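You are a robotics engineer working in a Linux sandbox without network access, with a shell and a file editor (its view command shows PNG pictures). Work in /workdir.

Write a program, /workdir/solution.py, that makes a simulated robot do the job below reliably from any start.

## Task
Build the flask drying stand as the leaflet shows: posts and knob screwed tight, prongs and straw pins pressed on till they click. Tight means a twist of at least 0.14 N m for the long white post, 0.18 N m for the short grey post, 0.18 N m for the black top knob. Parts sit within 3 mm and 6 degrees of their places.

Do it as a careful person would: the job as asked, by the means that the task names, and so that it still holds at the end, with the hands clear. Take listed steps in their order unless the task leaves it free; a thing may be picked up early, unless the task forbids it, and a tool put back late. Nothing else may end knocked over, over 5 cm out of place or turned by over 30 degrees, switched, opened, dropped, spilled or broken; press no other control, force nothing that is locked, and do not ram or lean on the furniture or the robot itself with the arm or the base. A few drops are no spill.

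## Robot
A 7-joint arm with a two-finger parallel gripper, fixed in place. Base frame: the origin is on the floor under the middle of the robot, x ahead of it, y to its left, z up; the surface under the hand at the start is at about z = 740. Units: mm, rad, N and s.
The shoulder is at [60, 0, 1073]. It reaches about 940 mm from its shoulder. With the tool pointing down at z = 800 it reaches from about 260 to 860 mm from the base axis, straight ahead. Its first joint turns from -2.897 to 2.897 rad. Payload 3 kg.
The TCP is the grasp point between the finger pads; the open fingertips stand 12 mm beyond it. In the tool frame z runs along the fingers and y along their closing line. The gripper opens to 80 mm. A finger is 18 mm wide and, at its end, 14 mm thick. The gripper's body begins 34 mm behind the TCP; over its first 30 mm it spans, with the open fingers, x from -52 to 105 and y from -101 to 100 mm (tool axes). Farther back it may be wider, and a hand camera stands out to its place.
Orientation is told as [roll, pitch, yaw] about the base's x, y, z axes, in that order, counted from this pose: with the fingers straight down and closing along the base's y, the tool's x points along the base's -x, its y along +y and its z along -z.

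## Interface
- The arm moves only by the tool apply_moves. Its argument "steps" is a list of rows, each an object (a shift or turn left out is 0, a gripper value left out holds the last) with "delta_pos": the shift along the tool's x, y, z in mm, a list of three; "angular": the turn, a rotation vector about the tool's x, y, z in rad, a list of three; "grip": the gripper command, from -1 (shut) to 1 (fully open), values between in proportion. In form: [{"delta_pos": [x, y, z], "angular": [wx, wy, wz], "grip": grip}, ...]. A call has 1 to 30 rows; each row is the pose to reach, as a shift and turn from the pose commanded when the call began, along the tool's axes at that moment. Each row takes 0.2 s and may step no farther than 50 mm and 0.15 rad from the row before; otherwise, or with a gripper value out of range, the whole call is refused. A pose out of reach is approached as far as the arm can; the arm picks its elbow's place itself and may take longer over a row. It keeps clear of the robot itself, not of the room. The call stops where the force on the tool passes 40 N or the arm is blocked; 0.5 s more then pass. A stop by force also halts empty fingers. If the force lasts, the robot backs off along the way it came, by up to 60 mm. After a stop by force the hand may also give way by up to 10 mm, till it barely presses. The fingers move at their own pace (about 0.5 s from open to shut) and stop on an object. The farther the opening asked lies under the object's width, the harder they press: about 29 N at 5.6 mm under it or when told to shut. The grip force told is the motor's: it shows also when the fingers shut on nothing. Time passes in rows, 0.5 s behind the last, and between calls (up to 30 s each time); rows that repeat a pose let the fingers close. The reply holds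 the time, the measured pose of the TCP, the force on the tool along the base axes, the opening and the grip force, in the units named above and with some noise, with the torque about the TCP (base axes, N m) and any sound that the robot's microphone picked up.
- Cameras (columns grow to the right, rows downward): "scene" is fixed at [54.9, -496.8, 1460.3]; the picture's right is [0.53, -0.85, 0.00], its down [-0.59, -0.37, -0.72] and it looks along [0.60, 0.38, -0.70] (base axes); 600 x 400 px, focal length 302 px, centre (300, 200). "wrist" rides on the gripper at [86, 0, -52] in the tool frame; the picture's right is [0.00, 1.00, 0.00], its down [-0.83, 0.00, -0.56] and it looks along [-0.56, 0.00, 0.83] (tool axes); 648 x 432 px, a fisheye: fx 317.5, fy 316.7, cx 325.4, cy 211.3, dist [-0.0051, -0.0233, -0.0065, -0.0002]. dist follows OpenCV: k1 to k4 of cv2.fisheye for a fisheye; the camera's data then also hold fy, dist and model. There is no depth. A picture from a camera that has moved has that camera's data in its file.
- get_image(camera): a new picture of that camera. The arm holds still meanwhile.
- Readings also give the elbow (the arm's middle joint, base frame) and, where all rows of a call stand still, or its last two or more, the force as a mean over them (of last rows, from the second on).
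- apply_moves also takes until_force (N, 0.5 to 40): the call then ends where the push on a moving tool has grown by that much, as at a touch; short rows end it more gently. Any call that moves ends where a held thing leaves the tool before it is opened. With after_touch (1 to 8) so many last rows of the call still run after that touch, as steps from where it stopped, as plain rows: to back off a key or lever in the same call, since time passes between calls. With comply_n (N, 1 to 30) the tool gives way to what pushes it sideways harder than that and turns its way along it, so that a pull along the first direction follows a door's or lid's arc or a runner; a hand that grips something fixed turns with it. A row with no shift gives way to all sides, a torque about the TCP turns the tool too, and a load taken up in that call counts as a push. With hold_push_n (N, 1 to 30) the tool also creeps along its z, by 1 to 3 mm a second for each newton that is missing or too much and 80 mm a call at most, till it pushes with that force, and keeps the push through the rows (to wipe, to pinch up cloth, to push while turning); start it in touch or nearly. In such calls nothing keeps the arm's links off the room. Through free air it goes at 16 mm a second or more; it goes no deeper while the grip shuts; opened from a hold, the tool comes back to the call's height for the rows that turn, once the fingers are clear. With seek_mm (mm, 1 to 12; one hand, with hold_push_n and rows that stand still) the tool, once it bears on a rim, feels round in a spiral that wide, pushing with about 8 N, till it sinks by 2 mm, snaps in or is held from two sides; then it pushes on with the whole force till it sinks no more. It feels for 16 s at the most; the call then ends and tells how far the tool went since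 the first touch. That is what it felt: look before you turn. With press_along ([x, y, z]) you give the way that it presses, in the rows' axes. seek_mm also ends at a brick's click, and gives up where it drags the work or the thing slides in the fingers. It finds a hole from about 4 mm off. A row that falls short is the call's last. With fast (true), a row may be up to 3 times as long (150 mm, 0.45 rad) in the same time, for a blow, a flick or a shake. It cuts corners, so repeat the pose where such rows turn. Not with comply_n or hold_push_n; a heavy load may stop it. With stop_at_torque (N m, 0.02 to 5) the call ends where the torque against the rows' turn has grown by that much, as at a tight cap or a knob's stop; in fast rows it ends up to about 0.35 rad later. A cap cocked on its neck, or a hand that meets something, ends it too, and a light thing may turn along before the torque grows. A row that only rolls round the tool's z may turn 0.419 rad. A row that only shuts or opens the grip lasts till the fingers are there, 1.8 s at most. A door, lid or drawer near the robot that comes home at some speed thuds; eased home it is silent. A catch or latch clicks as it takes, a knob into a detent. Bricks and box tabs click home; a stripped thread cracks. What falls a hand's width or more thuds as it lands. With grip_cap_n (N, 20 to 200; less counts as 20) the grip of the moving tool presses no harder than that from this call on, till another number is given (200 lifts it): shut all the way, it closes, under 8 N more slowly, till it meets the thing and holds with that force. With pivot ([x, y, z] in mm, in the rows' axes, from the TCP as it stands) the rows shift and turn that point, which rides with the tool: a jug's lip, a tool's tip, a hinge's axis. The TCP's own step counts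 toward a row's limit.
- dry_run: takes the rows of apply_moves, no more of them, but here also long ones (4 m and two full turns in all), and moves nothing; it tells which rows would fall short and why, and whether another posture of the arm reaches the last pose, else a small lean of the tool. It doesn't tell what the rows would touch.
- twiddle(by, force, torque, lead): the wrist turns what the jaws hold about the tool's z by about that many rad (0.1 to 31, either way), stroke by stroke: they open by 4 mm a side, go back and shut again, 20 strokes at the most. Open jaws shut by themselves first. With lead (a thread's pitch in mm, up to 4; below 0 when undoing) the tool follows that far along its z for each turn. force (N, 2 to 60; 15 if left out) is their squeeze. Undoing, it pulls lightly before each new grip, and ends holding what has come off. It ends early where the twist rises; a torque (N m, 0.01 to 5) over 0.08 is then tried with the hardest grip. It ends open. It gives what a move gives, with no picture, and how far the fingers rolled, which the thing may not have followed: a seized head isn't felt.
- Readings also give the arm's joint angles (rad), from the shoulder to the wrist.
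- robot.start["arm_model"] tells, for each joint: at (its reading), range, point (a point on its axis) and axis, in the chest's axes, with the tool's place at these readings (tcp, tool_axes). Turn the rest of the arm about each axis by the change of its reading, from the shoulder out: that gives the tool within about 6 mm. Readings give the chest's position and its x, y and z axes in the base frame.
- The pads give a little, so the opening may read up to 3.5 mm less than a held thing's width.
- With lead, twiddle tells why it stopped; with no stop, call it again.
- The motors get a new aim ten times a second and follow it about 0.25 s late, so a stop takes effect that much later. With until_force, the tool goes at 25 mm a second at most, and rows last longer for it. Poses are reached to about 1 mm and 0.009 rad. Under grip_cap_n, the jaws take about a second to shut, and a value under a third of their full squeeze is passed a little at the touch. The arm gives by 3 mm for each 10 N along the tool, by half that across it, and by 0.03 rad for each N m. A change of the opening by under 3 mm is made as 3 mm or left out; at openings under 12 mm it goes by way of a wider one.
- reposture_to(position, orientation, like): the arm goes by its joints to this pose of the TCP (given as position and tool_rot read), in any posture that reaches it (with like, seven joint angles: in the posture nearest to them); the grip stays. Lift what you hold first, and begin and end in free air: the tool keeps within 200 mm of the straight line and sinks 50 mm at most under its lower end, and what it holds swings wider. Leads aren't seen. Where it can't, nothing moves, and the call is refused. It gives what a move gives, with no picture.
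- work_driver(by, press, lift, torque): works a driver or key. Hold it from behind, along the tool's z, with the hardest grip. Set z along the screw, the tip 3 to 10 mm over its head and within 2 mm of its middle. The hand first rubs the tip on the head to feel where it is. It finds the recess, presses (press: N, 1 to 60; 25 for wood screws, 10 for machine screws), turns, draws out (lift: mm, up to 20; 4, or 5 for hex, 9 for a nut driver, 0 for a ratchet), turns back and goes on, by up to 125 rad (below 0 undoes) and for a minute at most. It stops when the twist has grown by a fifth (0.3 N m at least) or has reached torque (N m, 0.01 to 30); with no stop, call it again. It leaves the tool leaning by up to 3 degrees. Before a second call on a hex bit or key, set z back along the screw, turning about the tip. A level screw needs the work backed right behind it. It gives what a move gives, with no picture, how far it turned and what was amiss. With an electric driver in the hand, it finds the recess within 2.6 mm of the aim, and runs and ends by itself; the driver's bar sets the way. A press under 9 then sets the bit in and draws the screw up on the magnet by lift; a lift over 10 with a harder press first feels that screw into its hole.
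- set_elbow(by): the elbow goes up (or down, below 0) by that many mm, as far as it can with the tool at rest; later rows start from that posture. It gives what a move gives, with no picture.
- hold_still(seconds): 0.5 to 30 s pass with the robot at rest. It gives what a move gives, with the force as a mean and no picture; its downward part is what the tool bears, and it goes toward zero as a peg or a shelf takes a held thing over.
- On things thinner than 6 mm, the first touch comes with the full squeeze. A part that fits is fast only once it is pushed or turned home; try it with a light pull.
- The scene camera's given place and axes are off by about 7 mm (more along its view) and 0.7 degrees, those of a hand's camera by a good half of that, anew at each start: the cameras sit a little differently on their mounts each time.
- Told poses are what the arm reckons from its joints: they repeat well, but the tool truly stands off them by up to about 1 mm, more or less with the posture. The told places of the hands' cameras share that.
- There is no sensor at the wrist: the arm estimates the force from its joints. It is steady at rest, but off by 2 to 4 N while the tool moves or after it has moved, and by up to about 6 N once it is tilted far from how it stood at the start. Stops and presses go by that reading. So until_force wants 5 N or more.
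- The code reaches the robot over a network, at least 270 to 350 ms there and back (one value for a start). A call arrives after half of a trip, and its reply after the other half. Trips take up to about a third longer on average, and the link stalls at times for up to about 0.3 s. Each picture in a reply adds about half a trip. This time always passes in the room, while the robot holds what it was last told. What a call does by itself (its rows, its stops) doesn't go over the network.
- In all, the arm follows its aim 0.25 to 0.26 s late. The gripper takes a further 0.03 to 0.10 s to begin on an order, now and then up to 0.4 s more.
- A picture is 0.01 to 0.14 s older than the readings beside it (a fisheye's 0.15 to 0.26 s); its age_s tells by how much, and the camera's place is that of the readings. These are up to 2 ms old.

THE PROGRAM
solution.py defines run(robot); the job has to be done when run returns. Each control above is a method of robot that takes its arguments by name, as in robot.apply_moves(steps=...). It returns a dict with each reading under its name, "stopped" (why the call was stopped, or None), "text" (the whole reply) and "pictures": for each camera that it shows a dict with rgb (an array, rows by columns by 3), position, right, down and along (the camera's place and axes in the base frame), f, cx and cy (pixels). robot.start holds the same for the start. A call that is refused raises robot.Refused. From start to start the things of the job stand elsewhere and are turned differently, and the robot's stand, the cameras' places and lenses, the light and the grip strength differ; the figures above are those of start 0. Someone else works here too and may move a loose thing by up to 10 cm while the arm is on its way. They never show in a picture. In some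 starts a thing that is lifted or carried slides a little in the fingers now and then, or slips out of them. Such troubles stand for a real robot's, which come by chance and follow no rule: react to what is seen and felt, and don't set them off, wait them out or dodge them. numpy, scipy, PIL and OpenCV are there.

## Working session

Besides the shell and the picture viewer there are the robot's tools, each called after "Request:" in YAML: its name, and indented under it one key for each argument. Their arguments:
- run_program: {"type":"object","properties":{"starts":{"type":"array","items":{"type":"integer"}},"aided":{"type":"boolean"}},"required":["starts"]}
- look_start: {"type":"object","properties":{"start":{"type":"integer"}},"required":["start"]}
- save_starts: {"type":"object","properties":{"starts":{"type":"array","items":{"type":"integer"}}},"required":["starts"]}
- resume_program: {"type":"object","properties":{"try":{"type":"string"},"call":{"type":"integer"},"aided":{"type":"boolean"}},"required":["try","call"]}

Start 0 reads:
time: 0.0
position: [374.8, 305.4, 1066.1]
tool_rot: [0.0, 0.0, 0.002]
force: [0.0, 0.0, 0.0]
wrist_torque: [0.0, 0.0, 0.0]
grip_width: 80.0
grasp_force: 0.0
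joint angles: [0.77, -0.321, 0.0, 2.429, 0.0, 1.035, 0.77]
elbow: [44.1, -15.0, 1399.1]
chest position: [-0.0, -0.1, 1073.0]
chest axes: [[1.0, 0.0004, 0.0], [-0.0004, 1.0, 0.0], [0.0, 0.0, 1.0]]
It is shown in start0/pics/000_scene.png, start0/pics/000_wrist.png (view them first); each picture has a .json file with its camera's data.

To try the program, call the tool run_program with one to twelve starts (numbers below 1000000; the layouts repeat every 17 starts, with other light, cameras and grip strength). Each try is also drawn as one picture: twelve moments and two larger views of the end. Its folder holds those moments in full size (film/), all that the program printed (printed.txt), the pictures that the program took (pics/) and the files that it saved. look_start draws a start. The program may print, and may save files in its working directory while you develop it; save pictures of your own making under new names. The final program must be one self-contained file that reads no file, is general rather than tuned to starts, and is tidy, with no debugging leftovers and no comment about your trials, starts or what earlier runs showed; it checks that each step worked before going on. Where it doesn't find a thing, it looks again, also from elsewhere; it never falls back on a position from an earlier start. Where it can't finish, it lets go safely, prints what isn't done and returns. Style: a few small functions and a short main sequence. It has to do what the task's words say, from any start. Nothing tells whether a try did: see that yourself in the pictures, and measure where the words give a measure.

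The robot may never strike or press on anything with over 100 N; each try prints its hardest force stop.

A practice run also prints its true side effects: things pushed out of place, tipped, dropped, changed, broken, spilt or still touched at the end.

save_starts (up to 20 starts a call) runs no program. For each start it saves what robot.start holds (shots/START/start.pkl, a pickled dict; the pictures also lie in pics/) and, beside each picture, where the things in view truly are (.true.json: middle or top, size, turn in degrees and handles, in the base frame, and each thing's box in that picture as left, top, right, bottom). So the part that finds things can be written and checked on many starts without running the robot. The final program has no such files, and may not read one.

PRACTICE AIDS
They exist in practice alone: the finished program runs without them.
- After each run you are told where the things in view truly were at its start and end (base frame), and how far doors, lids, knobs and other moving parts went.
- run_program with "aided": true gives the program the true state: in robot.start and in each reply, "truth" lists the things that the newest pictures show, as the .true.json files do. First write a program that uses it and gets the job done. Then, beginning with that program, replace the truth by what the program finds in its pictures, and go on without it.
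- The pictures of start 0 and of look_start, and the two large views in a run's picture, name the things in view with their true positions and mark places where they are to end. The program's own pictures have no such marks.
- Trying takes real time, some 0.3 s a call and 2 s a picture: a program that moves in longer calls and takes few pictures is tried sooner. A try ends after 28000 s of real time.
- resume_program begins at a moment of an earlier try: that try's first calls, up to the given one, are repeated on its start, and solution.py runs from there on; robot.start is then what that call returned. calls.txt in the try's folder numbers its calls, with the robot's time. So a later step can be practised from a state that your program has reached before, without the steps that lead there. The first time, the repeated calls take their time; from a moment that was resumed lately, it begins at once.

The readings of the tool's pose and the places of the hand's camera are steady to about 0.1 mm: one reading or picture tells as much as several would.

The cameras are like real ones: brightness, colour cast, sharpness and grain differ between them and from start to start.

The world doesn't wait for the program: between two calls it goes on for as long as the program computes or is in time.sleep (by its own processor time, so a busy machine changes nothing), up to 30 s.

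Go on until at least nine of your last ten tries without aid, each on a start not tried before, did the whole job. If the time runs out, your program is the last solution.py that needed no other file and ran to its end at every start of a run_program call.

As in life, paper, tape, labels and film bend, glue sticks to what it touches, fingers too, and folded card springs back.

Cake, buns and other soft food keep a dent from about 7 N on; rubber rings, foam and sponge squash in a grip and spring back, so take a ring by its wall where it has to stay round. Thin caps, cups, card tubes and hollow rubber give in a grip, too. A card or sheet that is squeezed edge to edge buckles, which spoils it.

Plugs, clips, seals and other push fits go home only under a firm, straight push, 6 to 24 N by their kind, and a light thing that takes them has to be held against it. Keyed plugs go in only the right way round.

```bash
cd /workdir; ls -laR . | head -50; cat start0/pics/*.json; nproc; python3 -V; pip list 2>/dev/null
```

```text
.:
total 16
drwxr-xr-x  4 agent agent 4096 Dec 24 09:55 .
drwxr-xr-x 22 root  root  4096 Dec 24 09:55 ..
drwxr-xr-x  2 agent agent 4096 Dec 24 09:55 pics
drwxr-xr-x  3 agent agent 4096 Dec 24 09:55 start0

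./pics:
total 8
drwxr-xr-x 2 agent agent 4096 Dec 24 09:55 .
drwxr-xr-x 4 agent agent 4096 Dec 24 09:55 ..

./start0:
total 12
drwxr-xr-x 3 agent agent 4096 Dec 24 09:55 .
drwxr-xr-x 4 agent agent 4096 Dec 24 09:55 ..
drwxr-xr-x 2 agent agent 4096 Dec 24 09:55 pics

./start0/pics:
total 780
drwxr-xr-x 2 agent agent   4096 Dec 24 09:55 .
drwxr-xr-x 3 agent agent   4096 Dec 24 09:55 ..
-rw-r--r-- 1 agent agent    196 Jan  1  1970 000_scene.json
-rw-r--r-- 1 agent agent 330318 Jan  1  1970 000_scene.png
-rw-r--r-- 1 agent agent    274 Jan  1  1970 000_wrist.json
-rw-r--r-- 1 agent agent 448062 Jan  1  1970 000_wrist.png
{"position": [54.9, -496.8, 1460.3], "right": [0.5337, -0.8457, 0.0], "down": [-0.5912, -0.3731, -0.7151], "along": [0.6047, 0.3816, -0.6991], "f": 301.7, "cx": 300.0, "cy": 200.0, "age_s": 0.119}{"position": [288.0, 304.7, 1118.9], "right": [-0.0012, 1.0, -0.0009], "down": [0.8275, 0.0015, 0.5616], "along": [0.5616, -0.0001, -0.8275], "f": 317.5, "cx": 325.4, "cy": 211.3, "fy": 316.7, "dist": [-0.0051, -0.0233, -0.0065, -0.0002], "model": "fisheye", "age_s": 0.225}2
Python 3.13.15
```

View /workdir/start0/pics/000_scene.png

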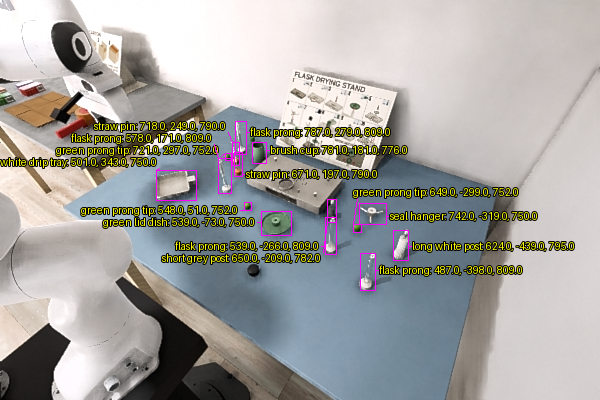

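View /workdir/start0/pics/000_wrist.png

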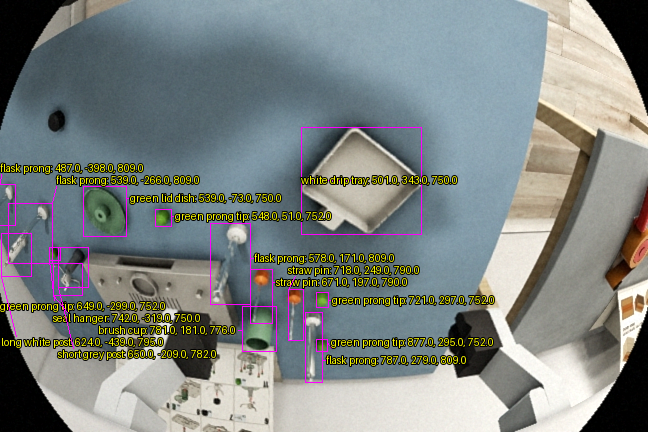

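Request:
save_starts:
  starts: [0,1,2,3,4,5,6,7,8,9,10,11,12,13,14,15,16]

```text
shots/0: start.pkl, pics/000_scene.true.json, pics/000_wrist.true.json
shots/1: start.pkl, pics/000_scene.true.json, pics/000_wrist.true.json
shots/2: start.pkl, pics/000_scene.true.json, pics/000_wrist.true.json
shots/3: start.pkl, pics/000_scene.true.json, pics/000_wrist.true.json
shots/4: start.pkl, pics/000_scene.true.json, pics/000_wrist.true.json
shots/5: start.pkl, pics/000_scene.true.json, pics/000_wrist.true.json
shots/6: start.pkl, pics/000_scene.true.json, pics/000_wrist.true.json
shots/7: start.pkl, pics/000_scene.true.json, pics/000_wrist.true.json
shots/8: start.pkl, pics/000_scene.true.json, pics/000_wrist.true.json
shots/9: start.pkl, pics/000_scene.true.json, pics/000_wrist.true.json
shots/10: start.pkl, pics/000_scene.true.json, pics/000_wrist.true.json
shots/11: start.pkl, pics/000_scene.true.json, pics/000_wrist.true.json
shots/12: start.pkl, pics/000_scene.true.json, pics/000_wrist.true.json
shots/13: start.pkl, pics/000_scene.true.json, pics/000_wrist.true.json
shots/14: start.pkl, pics/000_scene.true.json, pics/000_wrist.true.json
shots/15: start.pkl, pics/000_scene.true.json, pics/000_wrist.true.json
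shots/16: start.pkl, pics/000_scene.true.json, pics/000_wrist.true.json
```

Request:
look_start:
  start: 1

```text
time: 0.0
position: [461.0, 169.3, 1038.7]
tool_rot: [0.0, 0.0, 0.0]
force: [0.0, 0.0, 0.0]
wrist_torque: [0.0, 0.0, 0.0]
grip_width: 80.2
grasp_force: 0.0
joint angles: [0.394, -0.3, 0.003, 2.484, 0.002, 0.956, 0.398]
elbow: [47.0, -5.0, 1399.1]
chest position: [-0.0, 0.1, 1073.0]
chest axes: [[1.0, 0.0004, 0.0], [-0.0004, 1.0, 0.0], [0.0, 0.0, 1.0]]
pictures: runs/002_start1/pics/000_scene.png, runs/002_start1/pics/000_wrist.png
```

View /workdir/runs/002_start1/pics/000_scene.png

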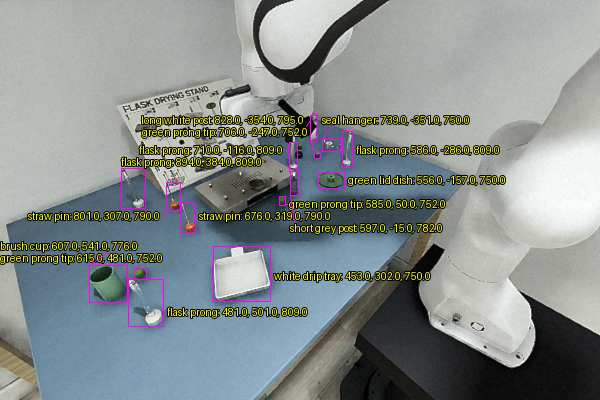

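View /workdir/runs/002_start1/pics/000_wrist.png

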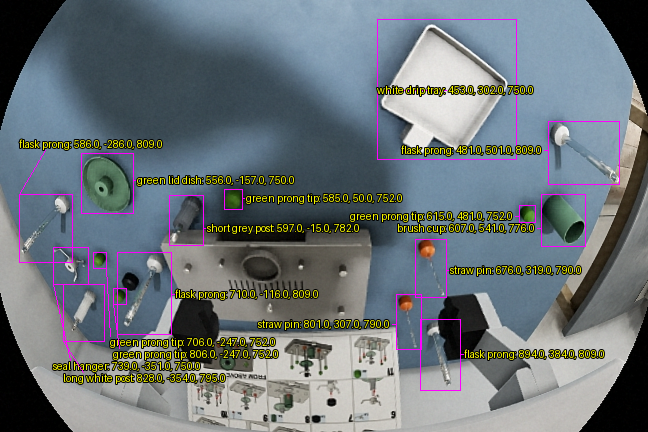

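```bash
cd /workdir; mkdir -p tmp; cat > tmp/ov.py <<'E'
import pickle,json,numpy as np,cv2
ims=[];ws=[]
for s in range(17):
    d=pickle.load(open(f'shots/{s}/start.pkl','rb'))
    ims.append(d['pictures']['scene']['rgb']); ws.append(d['pictures']['wrist']['rgb'])
    p=d['pictures']['scene'];w=d['pictures']['wrist']
    print(s,d['position'],d['tool_rot'],d['chest position'],p['position'],p['f'],p['rgb'].shape,w['f'],w['cx'],w['cy'],w['dist'],w['rgb'].shape)
    T={}
    for c in ('scene','wrist'):
        for t in json.load(open(f'shots/{s}/pics/000_{c}.true.json'))['things']:
            T[(t['name'],tuple(t['centre']))]=t
    for k,t in sorted(T.items()): print('    ',t['name'],t['centre'],t['size'],t['yaw'],t['tilt'])
for k in range(3):
    L=ims[k*6:k*6+6]
    while len(L)<6:L.append(L[0]*0)
    cv2.imwrite(f'tmp/sc{k}.png',np.vstack([np.hstack(L[:3]),np.hstack(L[3:])])[...,::-1])
    L=ws[k*6:k*6+6]
    while len(L)<6:L.append(L[0]*0)
    cv2.imwrite(f'tmp/wr{k}.png',np.vstack([np.hstack(L[:3]),np.hstack(L[3:])])[...,::-1])
E
python3 tmp/ov.py
```

```text
0 [374.8, 305.4, 1066.1] [0.0, 0.0, 0.002] [-0.0, -0.1, 1073.0] [  54.9 -496.8 1460.3] 301.7 (400, 600, 3) 317.5 325.4 211.3 [-0.0051 -0.0233 -0.0065 -0.0002] (432, 648, 3)
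     brush cup [781.0, 181.0, 776.0] [46.0, 46.0, 72.0] 166.0 0
     flask prong [487.0, -398.0, 809.0] [30.0, 30.0, 139.0] 78.0 0
     flask prong [539.0, -266.0, 809.0] [30.0, 30.0, 139.0] 100.0 0
     flask prong [578.0, 171.0, 809.0] [30.0, 30.0, 139.0] 19.0 0
     flask prong [787.0, 279.0, 809.0] [30.0, 30.0, 139.0] 68.0 0
     green lid dish [539.0, -73.0, 750.0] [96.0, 96.0, 20.0] -103.0 0
     green prong tip [548.0, 51.0, 752.0] [21.0, 21.0, 24.0] 33.0 0
     green prong tip [649.0, -299.0, 752.0] [21.0, 21.0, 24.0] 76.0 0
     green prong tip [721.0, 297.0, 752.0] [21.0, 21.0, 24.0] -58.0 0
     green prong tip [877.0, 295.0, 752.0] [21.0, 21.0, 24.0] -163.0 0
     long white post [624.0, -439.0, 795.0] [28.0, 28.0, 110.0] 20.0 0
     seal hanger [742.0, -319.0, 750.0] [90.0, 78.0, 20.0] 48.0 0
     short grey post [650.0, -209.0, 782.0] [28.0, 28.0, 84.0] -50.0 0
     straw pin [671.0, 197.0, 790.0] [23.0, 23.0, 100.0] -56.0 0
     straw pin [718.0, 249.0, 790.0] [23.0, 23.0, 100.0] -124.0 0
     white drip tray [501.0, 343.0, 750.0] [122.0, 135.0, 20.0] 53.0 0
1 [461.0, 169.3, 1038.7] [0.0, 0.0, 0.0] [-0.0, 0.1, 1073.0] [  54.6  495.6 1300.9] 272.8 (400, 600, 3) 317.5 325.4 211.3 [-0.0051 -0.0233 -0.0065 -0.0002] (432, 648, 3)
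     brush cup [607.0, 541.0, 776.0] [46.0, 46.0, 72.0] 95.0 0
     flask prong [481.0, 501.0, 809.0] [30.0, 30.0, 139.0] -121.0 0
     flask prong [586.0, -286.0, 809.0] [30.0, 30.0, 139.0] -57.0 0
     flask prong [710.0, -116.0, 809.0] [30.0, 30.0, 139.0] 102.0 0
     flask prong [894.0, 384.0, 809.0] [30.0, 30.0, 139.0] 13.0 0
     green lid dish [556.0, -157.0, 750.0] [96.0, 96.0, 20.0] 163.0 0
     green prong tip [585.0, 50.0, 752.0] [21.0, 21.0, 24.0] -109.0 0
     green prong tip [615.0, 481.0, 752.0] [21.0, 21.0, 24.0] -41.0 0
     green prong tip [706.0, -247.0, 752.0] [21.0, 21.0, 24.0] -160.0 0
     green prong tip [806.0, -247.0, 752.0] [21.0, 21.0, 24.0] -13.0 0
     long white post [828.0, -354.0, 795.0] [28.0, 28.0, 110.0] 80.0 0
     seal hanger [739.0, -351.0, 750.0] [90.0, 78.0, 20.0] 68.0 0
     short grey post [597.0, -15.0, 782.0] [28.0, 28.0, 84.0] -132.0 0
     straw pin [676.0, 319.0, 790.0] [23.0, 23.0, 100.0] -78.0 0
     straw pin [801.0, 307.0, 790.0] [23.0, 23.0, 100.0] -115.0 0
     white drip tray [453.0, 302.0, 750.0] [122.0, 135.0, 20.0] 62.0 0
2 [402.5, -190.3, 1073.9] [0.0, 0.0, 0.0] [-0.2, -0.2, 1073.0] [ 401.6  495.9 1459.2] 252.4 (400, 600, 3) 317.5 325.4 211.3 [-0.0051 -0.0233 -0.0065 -0.0002] (432, 648, 3)
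     brush cup [686.0, 497.0, 776.0] [46.0, 46.0, 72.0] -89.0 0
     flask prong [528.0, 147.0, 809.0] [30.0, 30.0, 139.0] -61.0 0
     flask prong [804.0, 308.0, 809.0] [30.0, 30.0, 139.0] 61.0 0
     flask prong [860.0, -26.0, 809.0] [30.0, 30.0, 139.0] -15.0 0
     flask prong [897.0, -277.0, 809.0] [30.0, 30.0, 139.0] 29.0 0
     green lid dish [510.0, -225.0, 750.0] [96.0, 96.0, 20.0] -92.0 0
     green prong tip [476.0, 514.0, 752.0] [21.0, 21.0, 24.0] -85.0 0
     green prong tip [499.0, 217.0, 752.0] [21.0, 21.0, 24.0] -31.0 0
     green prong tip [738.0, -110.0, 752.0] [21.0, 21.0, 24.0] 140.0 0
     green prong tip [851.0, -205.0, 752.0] [21.0, 21.0, 24.0] 14.0 0
     long white post [600.0, -150.0, 795.0] [28.0, 28.0, 110.0] 146.0 0
     seal hanger [634.0, -302.0, 750.0] [90.0, 78.0, 20.0] 114.0 0
     short grey post [829.0, -391.0, 782.0] [28.0, 28.0, 84.0] -36.0 0
     straw pin [658.0, 273.0, 790.0] [23.0, 23.0, 100.0] -103.0 0
     straw pin [713.0, 308.0, 790.0] [23.0, 23.0, 100.0] -63.0 0
     white drip tray [512.0, 319.0, 750.0] [122.0, 135.0, 20.0] -81.0 0
3 [390.4, 288.1, 1049.7] [0.0, 0.0, 0.0] [-0.1, -0.0, 1073.0] [  55.  -495.2 1461.7] 282.7 (400, 600, 3) 317.5 325.4 211.3 [-0.0051 -0.0233 -0.0065 -0.0002] (432, 648, 3)
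     brush cup [823.0, 305.0, 776.0] [46.0, 46.0, 72.0] -51.0 0
     flask prong [616.0, -360.0, 809.0] [30.0, 30.0, 139.0] 94.0 0
     flask prong [634.0, 468.0, 809.0] [30.0, 30.0, 139.0] -152.0 0
     flask prong [656.0, 259.0, 809.0] [30.0, 30.0, 139.0] 161.0 0
     flask prong [732.0, -223.0, 809.0] [30.0, 30.0, 139.0] 166.0 0
     green lid dish [499.0, -88.0, 750.0] [96.0, 96.0, 20.0] 103.0 0
     green prong tip [536.0, -224.0, 752.0] [21.0, 21.0, 24.0] 88.0 0
     green prong tip [671.0, -416.0, 752.0] [21.0, 21.0, 24.0] -147.0 0
     green prong tip [675.0, 394.0, 752.0] [21.0, 21.0, 24.0] -154.0 0
     green prong tip [851.0, 114.0, 752.0] [21.0, 21.0, 24.0] -88.0 0
     long white post [884.0, -311.0, 795.0] [28.0, 28.0, 110.0] 157.0 0
     seal hanger [754.0, -335.0, 750.0] [90.0, 78.0, 20.0] -108.0 0
     short grey post [591.0, -174.0, 782.0] [28.0, 28.0, 84.0] -67.0 0
     straw pin [762.0, 257.0, 790.0] [23.0, 23.0, 100.0] -87.0 0
     straw pin [856.0, 59.0, 790.0] [23.0, 23.0, 100.0] -89.0 0
     white drip tray [405.0, 295.0, 750.0] [122.0, 135.0, 20.0] -160.0 0
4 [387.0, 137.3, 1065.2] [-0.001, 0.0, 0.002] [-0.2, 0.1, 1073.0] [ 399.3 -495.6 1459.1] 242.8 (400, 600, 3) 317.5 325.4 211.3 [-0.0051 -0.0233 -0.0065 -0.0002] (432, 648, 3)
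     brush cup [703.0, 373.0, 776.0] [46.0, 46.0, 72.0] 17.0 0
     flask prong [564.0, -39.0, 809.0] [30.0, 30.0, 139.0] -3.0 0
     flask prong [599.0, -147.0, 809.0] [30.0, 30.0, 139.0] 89.0 0
     flask prong [643.0, -233.0, 809.0] [30.0, 30.0, 139.0] 159.0 0
     flask prong [797.0, 275.0, 809.0] [30.0, 30.0, 139.0] -78.0 0
     green lid dish [359.0, -363.0, 750.0] [96.0, 96.0, 20.0] 134.0 0
     green prong tip [506.0, -143.0, 752.0] [21.0, 21.0, 24.0] 90.0 0
     green prong tip [652.0, 280.0, 752.0] [21.0, 21.0, 24.0] -82.0 0
     green prong tip [718.0, 263.0, 752.0] [21.0, 21.0, 24.0] -140.0 0
     green prong tip [762.0, -231.0, 752.0] [21.0, 21.0, 24.0] -114.0 0
     long white post [561.0, -284.0, 795.0] [28.0, 28.0, 110.0] -126.0 0
     seal hanger [580.0, -377.0, 750.0] [90.0, 78.0, 20.0] 30.0 0
     short grey post [356.0, -164.0, 782.0] [28.0, 28.0, 84.0] -34.0 0
     straw pin [667.0, 232.0, 790.0] [23.0, 23.0, 100.0] -85.0 0
     straw pin [727.0, 208.0, 790.0] [23.0, 23.0, 100.0] -101.0 0
     white drip tray [512.0, 102.0, 750.0] [122.0, 135.0, 20.0] 118.0 0
5 [432.8, 130.5, 1066.0] [0.0, 0.0, 0.0] [-0.1, 0.0, 1073.2] [ 218.2 -645.3 1459.6] 201.1 (400, 600, 3) 317.5 325.4 211.3 [-0.0051 -0.0233 -0.0065 -0.0002] (432, 648, 3)
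     brush cup [520.0, 272.0, 776.0] [46.0, 46.0, 72.0] 27.0 0
     flask prong [563.0, 24.0, 809.0] [30.0, 30.0, 139.0] 164.0 0
     flask prong [581.0, 93.0, 809.0] [30.0, 30.0, 139.0] 97.0 0
     flask prong [599.0, -451.0, 809.0] [30.0, 30.0, 139.0] -45.0 0
     flask prong [847.0, -178.0, 809.0] [30.0, 30.0, 139.0] 57.0 0
     green lid dish [524.0, -283.0, 750.0] [96.0, 96.0, 20.0] -83.0 0
     green prong tip [419.0, -359.0, 752.0] [21.0, 21.0, 24.0] 168.0 0
     green prong tip [578.0, -39.0, 752.0] [21.0, 21.0, 24.0] -6.0 0
     green prong tip [623.0, -614.0, 752.0] [21.0, 21.0, 24.0] 10.0 0
     green prong tip [660.0, 100.0, 752.0] [21.0, 21.0, 24.0] 4.0 0
     long white post [764.0, -520.0, 795.0] [28.0, 28.0, 110.0] -114.0 0
     seal hanger [836.0, -423.0, 750.0] [90.0, 78.0, 20.0] 95.0 0
     short grey post [592.0, -147.0, 782.0] [28.0, 28.0, 84.0] 164.0 0
     straw pin [686.0, 202.0, 790.0] [23.0, 23.0, 100.0] -58.0 0
     straw pin [779.0, 71.0, 790.0] [23.0, 23.0, 100.0] -56.0 0
     white drip tray [432.0, 73.0, 750.0] [122.0, 135.0, 20.0] 102.0 0
6 [530.5, -28.9, 1085.0] [-0.002, -0.003, 0.002] [0.0, -0.2, 1073.0] [ 404.4  495.4 1300.9] 229.3 (400, 600, 3) 317.5 325.4 211.3 [-0.0051 -0.0233 -0.0065 -0.0002] (432, 648, 3)
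     brush cup [654.0, 229.0, 776.0] [46.0, 46.0, 72.0] -137.0 0
     flask prong [608.0, -139.0, 809.0] [30.0, 30.0, 139.0] 13.0 0
     flask prong [635.0, 405.0, 809.0] [30.0, 30.0, 139.0] 126.0 0
     flask prong [835.0, -373.0, 809.0] [30.0, 30.0, 139.0] -4.0 0
     flask prong [916.0, 269.0, 809.0] [30.0, 30.0, 139.0] 95.0 0
     green lid dish [619.0, -240.0, 750.0] [96.0, 96.0, 20.0] -93.0 0
     green prong tip [533.0, -37.0, 752.0] [21.0, 21.0, 24.0] 135.0 0
     green prong tip [534.0, 332.0, 752.0] [21.0, 21.0, 24.0] -91.0 0
     green prong tip [550.0, 271.0, 752.0] [21.0, 21.0, 24.0] 81.0 0
     green prong tip [640.0, -69.0, 752.0] [21.0, 21.0, 24.0] -140.0 0
     long white post [615.0, -420.0, 795.0] [28.0, 28.0, 110.0] -40.0 0
     seal hanger [468.0, -155.0, 750.0] [90.0, 78.0, 20.0] 84.0 0
     short grey post [510.0, -372.0, 782.0] [28.0, 28.0, 84.0] -150.0 0
     straw pin [846.0, 150.0, 790.0] [23.0, 23.0, 100.0] -72.0 0
     straw pin [851.0, 237.0, 790.0] [23.0, 23.0, 100.0] -93.0 0
     white drip tray [557.0, 87.0, 750.0] [122.0, 135.0, 20.0] 35.0 0
7 [370.7, -48.2, 1097.2] [0.0, 0.004, 0.002] [0.0, 0.1, 1073.1] [  56.3 -646.5 1302.2] 303.2 (400, 600, 3) 317.5 325.4 211.3 [-0.0051 -0.0233 -0.0065 -0.0002] (432, 648, 3)
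     brush cup [814.0, 271.0, 776.0] [46.0, 46.0, 72.0] 39.0 0
     flask prong [613.0, -511.0, 809.0] [30.0, 30.0, 139.0] -173.0 0
     flask prong [700.0, 241.0, 809.0] [30.0, 30.0, 139.0] 111.0 0
     flask prong [808.0, -438.0, 809.0] [30.0, 30.0, 139.0] 22.0 0
     flask prong [941.0, 190.0, 809.0] [30.0, 30.0, 139.0] 103.0 0
     green lid dish [538.0, -25.0, 750.0] [96.0, 96.0, 20.0] -66.0 0
     green prong tip [480.0, -223.0, 752.0] [21.0, 21.0, 24.0] -38.0 0
     green prong tip [538.0, -144.0, 752.0] [21.0, 21.0, 24.0] 36.0 0
     green prong tip [626.0, 291.0, 752.0] [21.0, 21.0, 24.0] -43.0 0
     green prong tip [799.0, 182.0, 752.0] [21.0, 21.0, 24.0] 20.0 0
     long white post [413.0, -432.0, 795.0] [28.0, 28.0, 110.0] -101.0 0
     seal hanger [564.0, -376.0, 750.0] [90.0, 78.0, 20.0] 162.0 0
     short grey post [747.0, -314.0, 782.0] [28.0, 28.0, 84.0] 53.0 0
     straw pin [589.0, 94.0, 790.0] [23.0, 23.0, 100.0] -97.0 0
     straw pin [666.0, 125.0, 790.0] [23.0, 23.0, 100.0] -111.0 0
     white drip tray [409.0, 186.0, 750.0] [122.0, 135.0, 20.0] -19.0 0
8 [409.2, -46.0, 1042.8] [0.0, 0.0, 0.0] [0.1, 0.1, 1073.0] [ 401.8  494.8 1298.9] 267.5 (400, 600, 3) 317.5 325.4 211.3 [-0.0051 -0.0233 -0.0065 -0.0002] (432, 648, 3)
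     brush cup [594.0, 363.0, 776.0] [46.0, 46.0, 72.0] -86.0 0
     flask prong [467.0, -183.0, 809.0] [30.0, 30.0, 139.0] -64.0 0
     flask prong [748.0, -202.0, 809.0] [30.0, 30.0, 139.0] -92.0 0
     flask prong [843.0, 336.0, 809.0] [30.0, 30.0, 139.0] 1.0 0
     flask prong [915.0, 308.0, 809.0] [30.0, 30.0, 139.0] 107.0 0
     green lid dish [555.0, -145.0, 750.0] [96.0, 96.0, 20.0] -90.0 0
     green prong tip [442.0, -45.0, 752.0] [21.0, 21.0, 24.0] -87.0 0
     green prong tip [554.0, -6.0, 752.0] [21.0, 21.0, 24.0] -79.0 0
     green prong tip [593.0, 458.0, 752.0] [21.0, 21.0, 24.0] -8.0 0
     green prong tip [693.0, 272.0, 752.0] [21.0, 21.0, 24.0] 66.0 0
     long white post [524.0, -320.0, 795.0] [28.0, 28.0, 110.0] -111.0 0
     seal hanger [812.0, -328.0, 750.0] [90.0, 78.0, 20.0] 69.0 0
     short grey post [716.0, -409.0, 782.0] [28.0, 28.0, 84.0] -30.0 0
     straw pin [591.0, 254.0, 790.0] [23.0, 23.0, 100.0] -97.0 0
     straw pin [622.0, 301.0, 790.0] [23.0, 23.0, 100.0] -95.0 0
     white drip tray [432.0, 141.0, 750.0] [122.0, 135.0, 20.0] 68.0 0
9 [399.1, 96.6, 1088.0] [0.0, 0.0, 0.0] [0.1, 0.0, 1073.2] [ 404.4 -645.9 1300.4] 201.1 (400, 600, 3) 317.5 325.4 211.3 [-0.0051 -0.0233 -0.0065 -0.0002] (432, 648, 3)
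     brush cup [699.0, 311.0, 776.0] [46.0, 46.0, 72.0] -162.0 0
     flask prong [431.0, 154.0, 809.0] [30.0, 30.0, 139.0] -15.0 0
     flask prong [475.0, -335.0, 809.0] [30.0, 30.0, 139.0] 16.0 0
     flask prong [711.0, -431.0, 809.0] [30.0, 30.0, 139.0] 17.0 0
     flask prong [841.0, 129.0, 809.0] [30.0, 30.0, 139.0] -30.0 0
     green lid dish [722.0, -564.0, 750.0] [96.0, 96.0, 20.0] 37.0 0
     green prong tip [643.0, -421.0, 752.0] [21.0, 21.0, 24.0] 92.0 0
     green prong tip [715.0, 208.0, 752.0] [21.0, 21.0, 24.0] -42.0 0
     green prong tip [790.0, -401.0, 752.0] [21.0, 21.0, 24.0] 168.0 0
     green prong tip [863.0, 26.0, 752.0] [21.0, 21.0, 24.0] 60.0 0
     long white post [644.0, -305.0, 795.0] [28.0, 28.0, 110.0] 5.0 0
     seal hanger [462.0, -549.0, 750.0] [90.0, 78.0, 20.0] 10.0 0
     short grey post [551.0, -240.0, 782.0] [28.0, 28.0, 84.0] -133.0 0
     straw pin [714.0, 149.0, 790.0] [23.0, 23.0, 100.0] -121.0 0
     straw pin [761.0, 107.0, 790.0] [23.0, 23.0, 100.0] -96.0 0
     white drip tray [503.0, -12.0, 750.0] [122.0, 135.0, 20.0] -76.0 0
10 [424.2, 182.9, 1022.8] [0.0, 0.0, 0.0] [-0.1, 0.0, 1073.0] [ 404.4 -497.  1299.9] 201.1 (400, 600, 3) 317.5 325.4 211.3 [-0.0051 -0.0233 -0.0065 -0.0002] (432, 648, 3)
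     brush cup [856.0, -24.0, 776.0] [46.0, 46.0, 72.0] -107.0 0
     flask prong [640.0, -618.0, 809.0] [30.0, 30.0, 139.0] 114.0 0
     flask prong [668.0, 123.0, 809.0] [30.0, 30.0, 139.0] -156.0 0
     flask prong [800.0, 217.0, 809.0] [30.0, 30.0, 139.0] 147.0 0
     flask prong [906.0, -275.0, 809.0] [30.0, 30.0, 139.0] 65.0 0
     green lid dish [486.0, -421.0, 750.0] [96.0, 96.0, 20.0] -44.0 0
     green prong tip [562.0, -288.0, 752.0] [21.0, 21.0, 24.0] -11.0 0
     green prong tip [594.0, -208.0, 752.0] [21.0, 21.0, 24.0] -169.0 0
     green prong tip [787.0, -504.0, 752.0] [21.0, 21.0, 24.0] -13.0 0
     green prong tip [798.0, 91.0, 752.0] [21.0, 21.0, 24.0] 66.0 0
     long white post [817.0, -427.0, 795.0] [28.0, 28.0, 110.0] -83.0 0
     seal hanger [656.0, -520.0, 750.0] [90.0, 78.0, 20.0] -6.0 0
     short grey post [609.0, -117.0, 782.0] [28.0, 28.0, 84.0] 23.0 0
     straw pin [763.0, -1.0, 790.0] [23.0, 23.0, 100.0] -73.0 0
     straw pin [803.0, 46.0, 790.0] [23.0, 23.0, 100.0] -92.0 0
     white drip tray [466.0, 69.0, 750.0] [122.0, 135.0, 20.0] -171.0 0
11 [487.2, -3.2, 999.5] [0.0, -0.002, 0.003] [0.0, -0.1, 1073.0] [  53.8 -495.4 1300.4] 300.6 (400, 600, 3) 317.5 325.4 211.3 [-0.0051 -0.0233 -0.0065 -0.0002] (432, 648, 3)
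     brush cup [526.0, 74.0, 776.0] [46.0, 46.0, 72.0] -170.0 0
     flask prong [487.0, -305.0, 809.0] [30.0, 30.0, 139.0] 1.0 0
     flask prong [588.0, -50.0, 809.0] [30.0, 30.0, 139.0] -99.0 0
     flask prong [841.0, -353.0, 809.0] [30.0, 30.0, 139.0] 119.0 0
     flask prong [850.0, 362.0, 809.0] [30.0, 30.0, 139.0] -23.0 0
     green lid dish [545.0, -156.0, 750.0] [96.0, 96.0, 20.0] 106.0 0
     green prong tip [586.0, 186.0, 752.0] [21.0, 21.0, 24.0] -24.0 0
     green prong tip [731.0, -414.0, 752.0] [21.0, 21.0, 24.0] -158.0 0
     green prong tip [781.0, 304.0, 752.0] [21.0, 21.0, 24.0] 133.0 0
     green prong tip [846.0, -251.0, 752.0] [21.0, 21.0, 24.0] -123.0 0
     long white post [651.0, -340.0, 795.0] [28.0, 28.0, 110.0] -72.0 0
     seal hanger [573.0, -529.0, 750.0] [90.0, 78.0, 20.0] -105.0 0
     short grey post [859.0, -31.0, 782.0] [28.0, 28.0, 84.0] -152.0 0
     straw pin [634.0, 286.0, 790.0] [23.0, 23.0, 100.0] -121.0 0
     straw pin [853.0, 81.0, 790.0] [23.0, 23.0, 100.0] -57.0 0
     white drip tray [479.0, 337.0, 750.0] [122.0, 135.0, 20.0] 104.0 0
12 [394.8, 282.1, 1030.8] [-0.002, 0.0, 0.0] [0.1, -0.0, 1072.9] [  53.6  494.8 1299.8] 224.3 (400, 600, 3) 317.5 325.4 211.3 [-0.0051 -0.0233 -0.0065 -0.0002] (432, 648, 3)
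     brush cup [438.0, 403.0, 776.0] [46.0, 46.0, 72.0] 156.0 0
     flask prong [592.0, 386.0, 809.0] [30.0, 30.0, 139.0] -57.0 0
     flask prong [749.0, -300.0, 809.0] [30.0, 30.0, 139.0] -120.0 0
     flask prong [785.0, -221.0, 809.0] [30.0, 30.0, 139.0] 120.0 0
     flask prong [849.0, 272.0, 809.0] [30.0, 30.0, 139.0] 43.0 0
     green lid dish [563.0, -148.0, 750.0] [96.0, 96.0, 20.0] -105.0 0
     green prong tip [529.0, 244.0, 752.0] [21.0, 21.0, 24.0] 124.0 0
     green prong tip [535.0, -277.0, 752.0] [21.0, 21.0, 24.0] -104.0 0
     green prong tip [576.0, 262.0, 752.0] [21.0, 21.0, 24.0] -164.0 0
     green prong tip [865.0, -248.0, 752.0] [21.0, 21.0, 24.0] -109.0 0
     long white post [735.0, -154.0, 795.0] [28.0, 28.0, 110.0] 52.0 0
     seal hanger [380.0, -273.0, 750.0] [90.0, 78.0, 20.0] -110.0 0
     short grey post [552.0, 101.0, 782.0] [28.0, 28.0, 84.0] 8.0 0
     straw pin [636.0, 273.0, 790.0] [23.0, 23.0, 100.0] -86.0 0
     straw pin [697.0, 403.0, 790.0] [23.0, 23.0, 100.0] -115.0 0
     white drip tray [406.0, 0.0, 750.0] [122.0, 135.0, 20.0] -9.0 0
13 [380.1, -6.1, 1098.4] [0.0, 0.0, 0.0] [0.0, -0.0, 1073.0] [ 401.3  497.4 1298.4] 201.1 (400, 600, 3) 317.5 325.4 211.3 [-0.0051 -0.0233 -0.0065 -0.0002] (432, 648, 3)
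     brush cup [566.0, 530.0, 776.0] [46.0, 46.0, 72.0] -121.0 0
     flask prong [593.0, -82.0, 809.0] [30.0, 30.0, 139.0] -99.0 0
     flask prong [680.0, -171.0, 809.0] [30.0, 30.0, 139.0] -80.0 0
     flask prong [771.0, 287.0, 809.0] [30.0, 30.0, 139.0] 45.0 0
     flask prong [807.0, 368.0, 809.0] [30.0, 30.0, 139.0] -168.0 0
     green lid dish [478.0, 146.0, 750.0] [96.0, 96.0, 20.0] 163.0 0
     green prong tip [553.0, -264.0, 752.0] [21.0, 21.0, 24.0] -32.0 0
     green prong tip [604.0, 56.0, 752.0] [21.0, 21.0, 24.0] 149.0 0
     green prong tip [627.0, 336.0, 752.0] [21.0, 21.0, 24.0] -63.0 0
     green prong tip [747.0, -104.0, 752.0] [21.0, 21.0, 24.0] -69.0 0
     long white post [854.0, 6.0, 795.0] [28.0, 28.0, 110.0] 26.0 0
     seal hanger [534.0, -376.0, 750.0] [90.0, 78.0, 20.0] 10.0 0
     short grey post [832.0, -382.0, 782.0] [28.0, 28.0, 84.0] -99.0 0
     straw pin [603.0, 230.0, 790.0] [23.0, 23.0, 100.0] -94.0 0
     straw pin [853.0, 297.0, 790.0] [23.0, 23.0, 100.0] -86.0 0
     white drip tray [357.0, 454.0, 750.0] [122.0, 135.0, 20.0] 133.0 0
14 [414.7, -204.9, 1034.6] [0.0, 0.0, 0.0] [-0.1, -0.0, 1072.9] [ 402.7  495.  1300.2] 245.6 (400, 600, 3) 317.5 325.4 211.3 [-0.0051 -0.0233 -0.0065 -0.0002] (432, 648, 3)
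     brush cup [774.0, 315.0, 776.0] [46.0, 46.0, 72.0] 12.0 0
     flask prong [400.0, 115.0, 809.0] [30.0, 30.0, 139.0] 113.0 0
     flask prong [597.0, 202.0, 809.0] [30.0, 30.0, 139.0] 166.0 0
     flask prong [857.0, -126.0, 809.0] [30.0, 30.0, 139.0] -177.0 0
     flask prong [872.0, -391.0, 809.0] [30.0, 30.0, 139.0] -156.0 0
     green lid dish [714.0, -393.0, 750.0] [96.0, 96.0, 20.0] -30.0 0
     green prong tip [506.0, -249.0, 752.0] [21.0, 21.0, 24.0] 77.0 0
     green prong tip [534.0, 100.0, 752.0] [21.0, 21.0, 24.0] 5.0 0
     green prong tip [597.0, -391.0, 752.0] [21.0, 21.0, 24.0] -71.0 0
     green prong tip [626.0, 313.0, 752.0] [21.0, 21.0, 24.0] 158.0 0
     long white post [614.0, -274.0, 795.0] [28.0, 28.0, 110.0] 79.0 0
     seal hanger [465.0, -63.0, 750.0] [90.0, 78.0, 20.0] 14.0 0
     short grey post [725.0, -268.0, 782.0] [28.0, 28.0, 84.0] -171.0 0
     straw pin [649.0, 203.0, 790.0] [23.0, 23.0, 100.0] -119.0 0
     straw pin [810.0, 200.0, 790.0] [23.0, 23.0, 100.0] -120.0 0
     white drip tray [486.0, 339.0, 750.0] [122.0, 135.0, 20.0] 179.0 0
15 [394.8, 252.0, 1024.5] [0.0, 0.002, 0.0] [0.0, -0.1, 1073.0] [ 398.7  644.6 1300. ] 266.0 (400, 600, 3) 317.5 325.4 211.3 [-0.0051 -0.0233 -0.0065 -0.0002] (432, 648, 3)
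     brush cup [602.0, 467.0, 776.0] [46.0, 46.0, 72.0] -40.0 0
     flask prong [628.0, -251.0, 809.0] [30.0, 30.0, 139.0] 47.0 0
     flask prong [721.0, -257.0, 809.0] [30.0, 30.0, 139.0] -4.0 0
     flask prong [830.0, 377.0, 809.0] [30.0, 30.0, 139.0] 5.0 0
     flask prong [836.0, 288.0, 809.0] [30.0, 30.0, 139.0] -59.0 0
     green lid dish [505.0, -422.0, 750.0] [96.0, 96.0, 20.0] -66.0 0
     green prong tip [327.0, -115.0, 752.0] [21.0, 21.0, 24.0] 122.0 0
     green prong tip [624.0, 336.0, 752.0] [21.0, 21.0, 24.0] -116.0 0
     green prong tip [760.0, -346.0, 752.0] [21.0, 21.0, 24.0] -14.0 0
     green prong tip [782.0, 400.0, 752.0] [21.0, 21.0, 24.0] -164.0 0
     long white post [743.0, -200.0, 795.0] [28.0, 28.0, 110.0] 71.0 0
     seal hanger [442.0, -106.0, 750.0] [90.0, 78.0, 20.0] 142.0 0
     short grey post [744.0, -123.0, 782.0] [28.0, 28.0, 84.0] -88.0 0
     straw pin [620.0, 281.0, 790.0] [23.0, 23.0, 100.0] -66.0 0
     straw pin [721.0, 320.0, 790.0] [23.0, 23.0, 100.0] -80.0 0
     white drip tray [414.0, 188.0, 750.0] [122.0, 135.0, 20.0] 81.0 0
16 [361.8, 143.6, 1034.6] [0.002, 0.002, -0.002] [-0.2, -0.0, 1073.0] [ 401.9 -495.8 1459.3] 302.6 (400, 600, 3) 317.5 325.4 211.3 [-0.0051 -0.0233 -0.0065 -0.0002] (432, 648, 3)
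     brush cup [619.0, 348.0, 776.0] [46.0, 46.0, 72.0] -136.0 0
     flask prong [553.0, -132.0, 809.0] [30.0, 30.0, 139.0] -122.0 0
     flask prong [637.0, 240.0, 809.0] [30.0, 30.0, 139.0] 5.0 0
     flask prong [695.0, 340.0, 809.0] [30.0, 30.0, 139.0] -161.0 0
     flask prong [853.0, -50.0, 809.0] [30.0, 30.0, 139.0] -20.0 0
     green lid dish [464.0, -33.0, 750.0] [96.0, 96.0, 20.0] 110.0 0
     green prong tip [554.0, 82.0, 752.0] [21.0, 21.0, 24.0] 1.0 0
     green prong tip [707.0, 258.0, 752.0] [21.0, 21.0, 24.0] -6.0 0
     green prong tip [722.0, -433.0, 752.0] [21.0, 21.0, 24.0] -106.0 0
     green prong tip [758.0, -218.0, 752.0] [21.0, 21.0, 24.0] 31.0 0
     long white post [846.0, -351.0, 795.0] [28.0, 28.0, 110.0] -74.0 0
     seal hanger [632.0, -281.0, 750.0] [90.0, 78.0, 20.0] 1.0 0
     short grey post [469.0, -255.0, 782.0] [28.0, 28.0, 84.0] -48.0 0
     straw pin [611.0, 178.0, 790.0] [23.0, 23.0, 100.0] -84.0 0
     straw pin [710.0, 202.0, 790.0] [23.0, 23.0, 100.0] -86.0 0
     white drip tray [455.0, 222.0, 750.0] [122.0, 135.0, 20.0] 115.0 0
```

View /workdir/tmp/sc0.png

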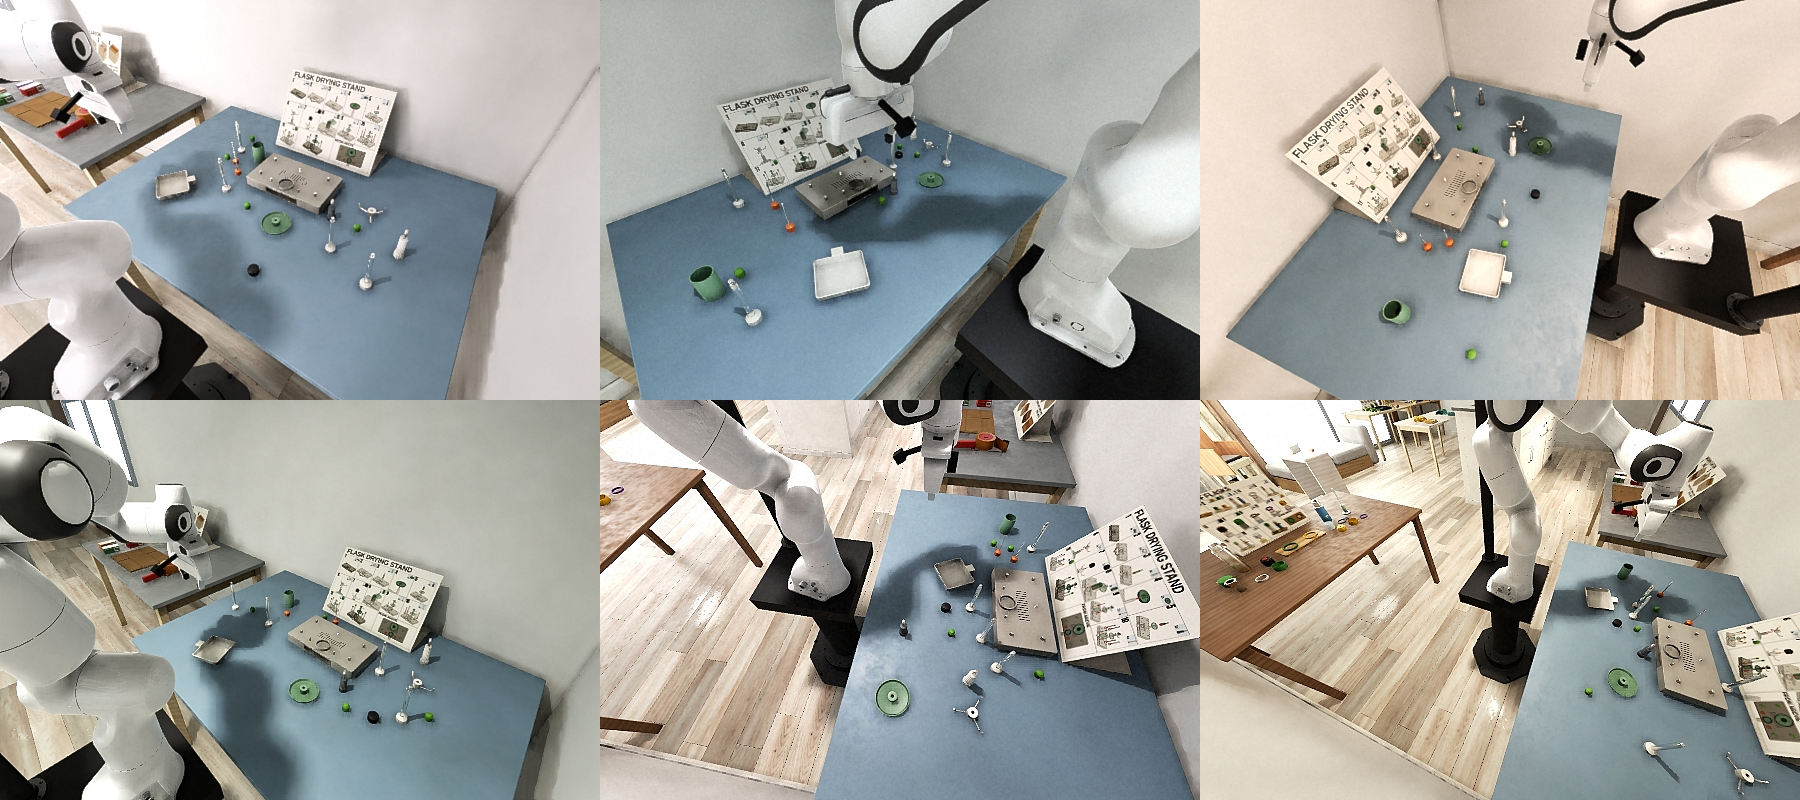

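```bash
cd /workdir; cat > lib0.py <<'E'
import numpy as np, cv2, pickle, time
from scipy.spatial.transform import Rotation as Rot
R0 = np.diag([-1.0, 1.0, -1.0])
def rot_of(rpy): return Rot.from_euler('xyz', rpy).as_matrix() @ R0
def rays(pic, uv):
    uv = np.atleast_2d(np.asarray(uv, float))
    x = (uv[:,0]-pic['cx'])/pic['f']; y = (uv[:,1]-pic['cy'])/pic.get('fy',pic['f'])
    if 'dist' in pic:
        k = pic['dist']; rd = np.hypot(x,y)+1e-12; th = rd.copy()
        for _ in range(8):
            t2 = th*th
            th -= (th*(1+t2*(k[0]+t2*(k[1]+t2*(k[2]+t2*k[3]))))-rd)/(1+t2*(3*k[0]+t2*(5*k[1]+t2*(7*k[2]+9*t2*k[3]))))
        d = np.stack([x/rd*np.sin(th), y/rd*np.sin(th), np.cos(th)],1)
    else:
        d = np.stack([x,y,np.ones_like(x)],1); d /= np.linalg.norm(d,axis=1)[:,None]
    return d @ np.array([pic['right'],pic['down'],pic['along']])
def project(pic, P):
    P = np.asarray(P,float)
    q = (P-np.asarray(pic['position'])) @ np.array([pic['right'],pic['down'],pic['along']]).T
    if 'dist' in pic:
        k = pic['dist']; r = np.hypot(q[...,0],q[...,1])+1e-12; th = np.arctan2(r,q[...,2]); t2=th*th
        s = th*(1+t2*(k[0]+t2*(k[1]+t2*(k[2]+t2*k[3]))))/r
    else: s = 1/q[...,2]
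    return np.stack([pic['cx']+pic['f']*q[...,0]*s, pic['cy']+pic.get('fy',pic['f'])*q[...,1]*s],-1)
def hit(pic, uv, z):
    d = rays(pic,uv); o = np.asarray(pic['position'])
    return o + d*((z-o[2])/d[:,2])[:,None]
E
python3 -c "
from lib0 import *
d=pickle.load(open('shots/0/start.pkl','rb'));p=d['pictures']['scene']
print(hit(p,[(277,152),(373,177)],745))
for z in (950,1000,1030):print(hit(p,[(293,69),(397,93)],z))
print(hit(p,[(248,176),(270,154),(343,175),(326,203)],780))
"; cat runs/002_start1/pics/000_wrist.json
```

```text
[[ 859.09650657  120.86149311  745.        ]
 [ 919.25648563 -268.84875676  745.        ]]
[[1169.81445043  242.81370658  950.        ]
 [1184.31524559 -219.56731755  950.        ]]
[[1060.57337161  170.34518741 1000.        ]
 [1073.65335595 -246.73101365 1000.        ]]
[[ 995.02872432  126.86407592 1030.        ]
 [1007.25622217 -263.02923132 1030.        ]]
[[ 647.83754006   93.27643712  780.        ]
 [ 794.80738353  105.6904205   780.        ]
 [ 830.7957662  -186.35611373  780.        ]
 [ 676.0565832  -202.98169403  780.        ]]
{"position": [374.9, 170.4, 1091.4], "right": [-0.0006, 1.0, -0.001], "down": [0.827, 0.0011, 0.5622], "along": [0.5622, -0.0005, -0.827], "f": 317.5, "cx": 325.4, "cy": 211.3, "fy": 316.7, "dist": [-0.0051, -0.0233, -0.0065, -0.0002], "model": "fisheye", "age_s": 0.21}
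```

```bash
cd /workdir; cat > arm0.py <<'E'
class Arm:
    def __init__(s, robot):
        s.r = robot; s.last = robot.start
        s.p = np.array(robot.start['position'],float); s.R = rot_of(robot.start['tool_rot']); s.g = 1.0
    def rows(s, p, R, step=45, ang=0.14):
        d = s.R.T@(np.asarray(p,float)-s.p); w = Rot.from_matrix(s.R.T@R).as_rotvec()
        n = max(1,int(np.ceil(max(np.linalg.norm(d)/step, np.linalg.norm(w)/ang))))
        return d,w,n
    def go(s, p, R=None, g=None, step=45, hold=0, **kw):
        R = s.R if R is None else R
        if g is not None: s.g = g
        while True:
            d,w,n = s.rows(p,R,step); m = min(n,30-hold)
            st = [dict(delta_pos=(d*i/n).tolist(), angular=(w*i/n).tolist(), grip=s.g) for i in range(1,m+1)]
            st += [st[-1]]*hold
            s.last = s.r.apply_moves(steps=st, **kw)
            if s.last['stopped']:
                print('STOP', s.last['stopped']); s.sync(); return s.last
            s.p = s.p+s.R@(d*m/n); s.R = s.R@Rot.from_rotvec(w*m/n).as_matrix()
            if m==n: return s.last
    def sync(s):
        s.p = np.array(s.last['position'],float); s.R = rot_of(s.last['tool_rot'])
    def cam_to(s, c, R, **kw):
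        return s.go(np.asarray(c,float)-R@np.array([86,0,-52.]), R, **kw)
    def pic(s, cam='wrist'):
        return s.r.get_image(camera=cam)['pictures'][cam]
E
cat lib0.py arm0.py > solution.py; cat >> solution.py <<'E'
def run(robot):
    a = Arm(robot); P=[]
    R = rot_of([0,-0.54,0])
    r=a.cam_to([700,-70,1040],R); print(r['text']); print(r.keys(), r['pictures'].keys()); P.append(a.pic())
    for c in ([775,-70,985],):
        a.cam_to(c,R); P.append(a.pic())
    for y in (-190,-70,50):
      for c in ([850,y,1030],[815,y,960]):
        r=a.cam_to(c,R); print(r['position'],a.p,r['tool_rot']); P.append(a.pic())
    a.cam_to([700,-70,1040],R)
    R = rot_of([0,-0.2,0])
    for y in (-190,-70,50):
        r=a.cam_to([760,y,980],R); print(r['position'],a.p,r['tool_rot']); P.append(a.pic())
    R = rot_of([0,0,0])
    for c in ([600,-50,1020],[600,-50,950],[500,-50,950]):
        r=a.cam_to(c,R); print(r['position'],a.p,r['tool_rot']); P.append(a.pic())
    R = rot_of([0,0.45,0])
    for c in ([720,-50,1000],[720,-50,950]):
        r=a.cam_to(c,R); print(r['position'],a.p,r['tool_rot']); P.append(a.pic())
    pickle.dump(P,open('P.pkl','wb'))
E
```

```text
(no output)
```

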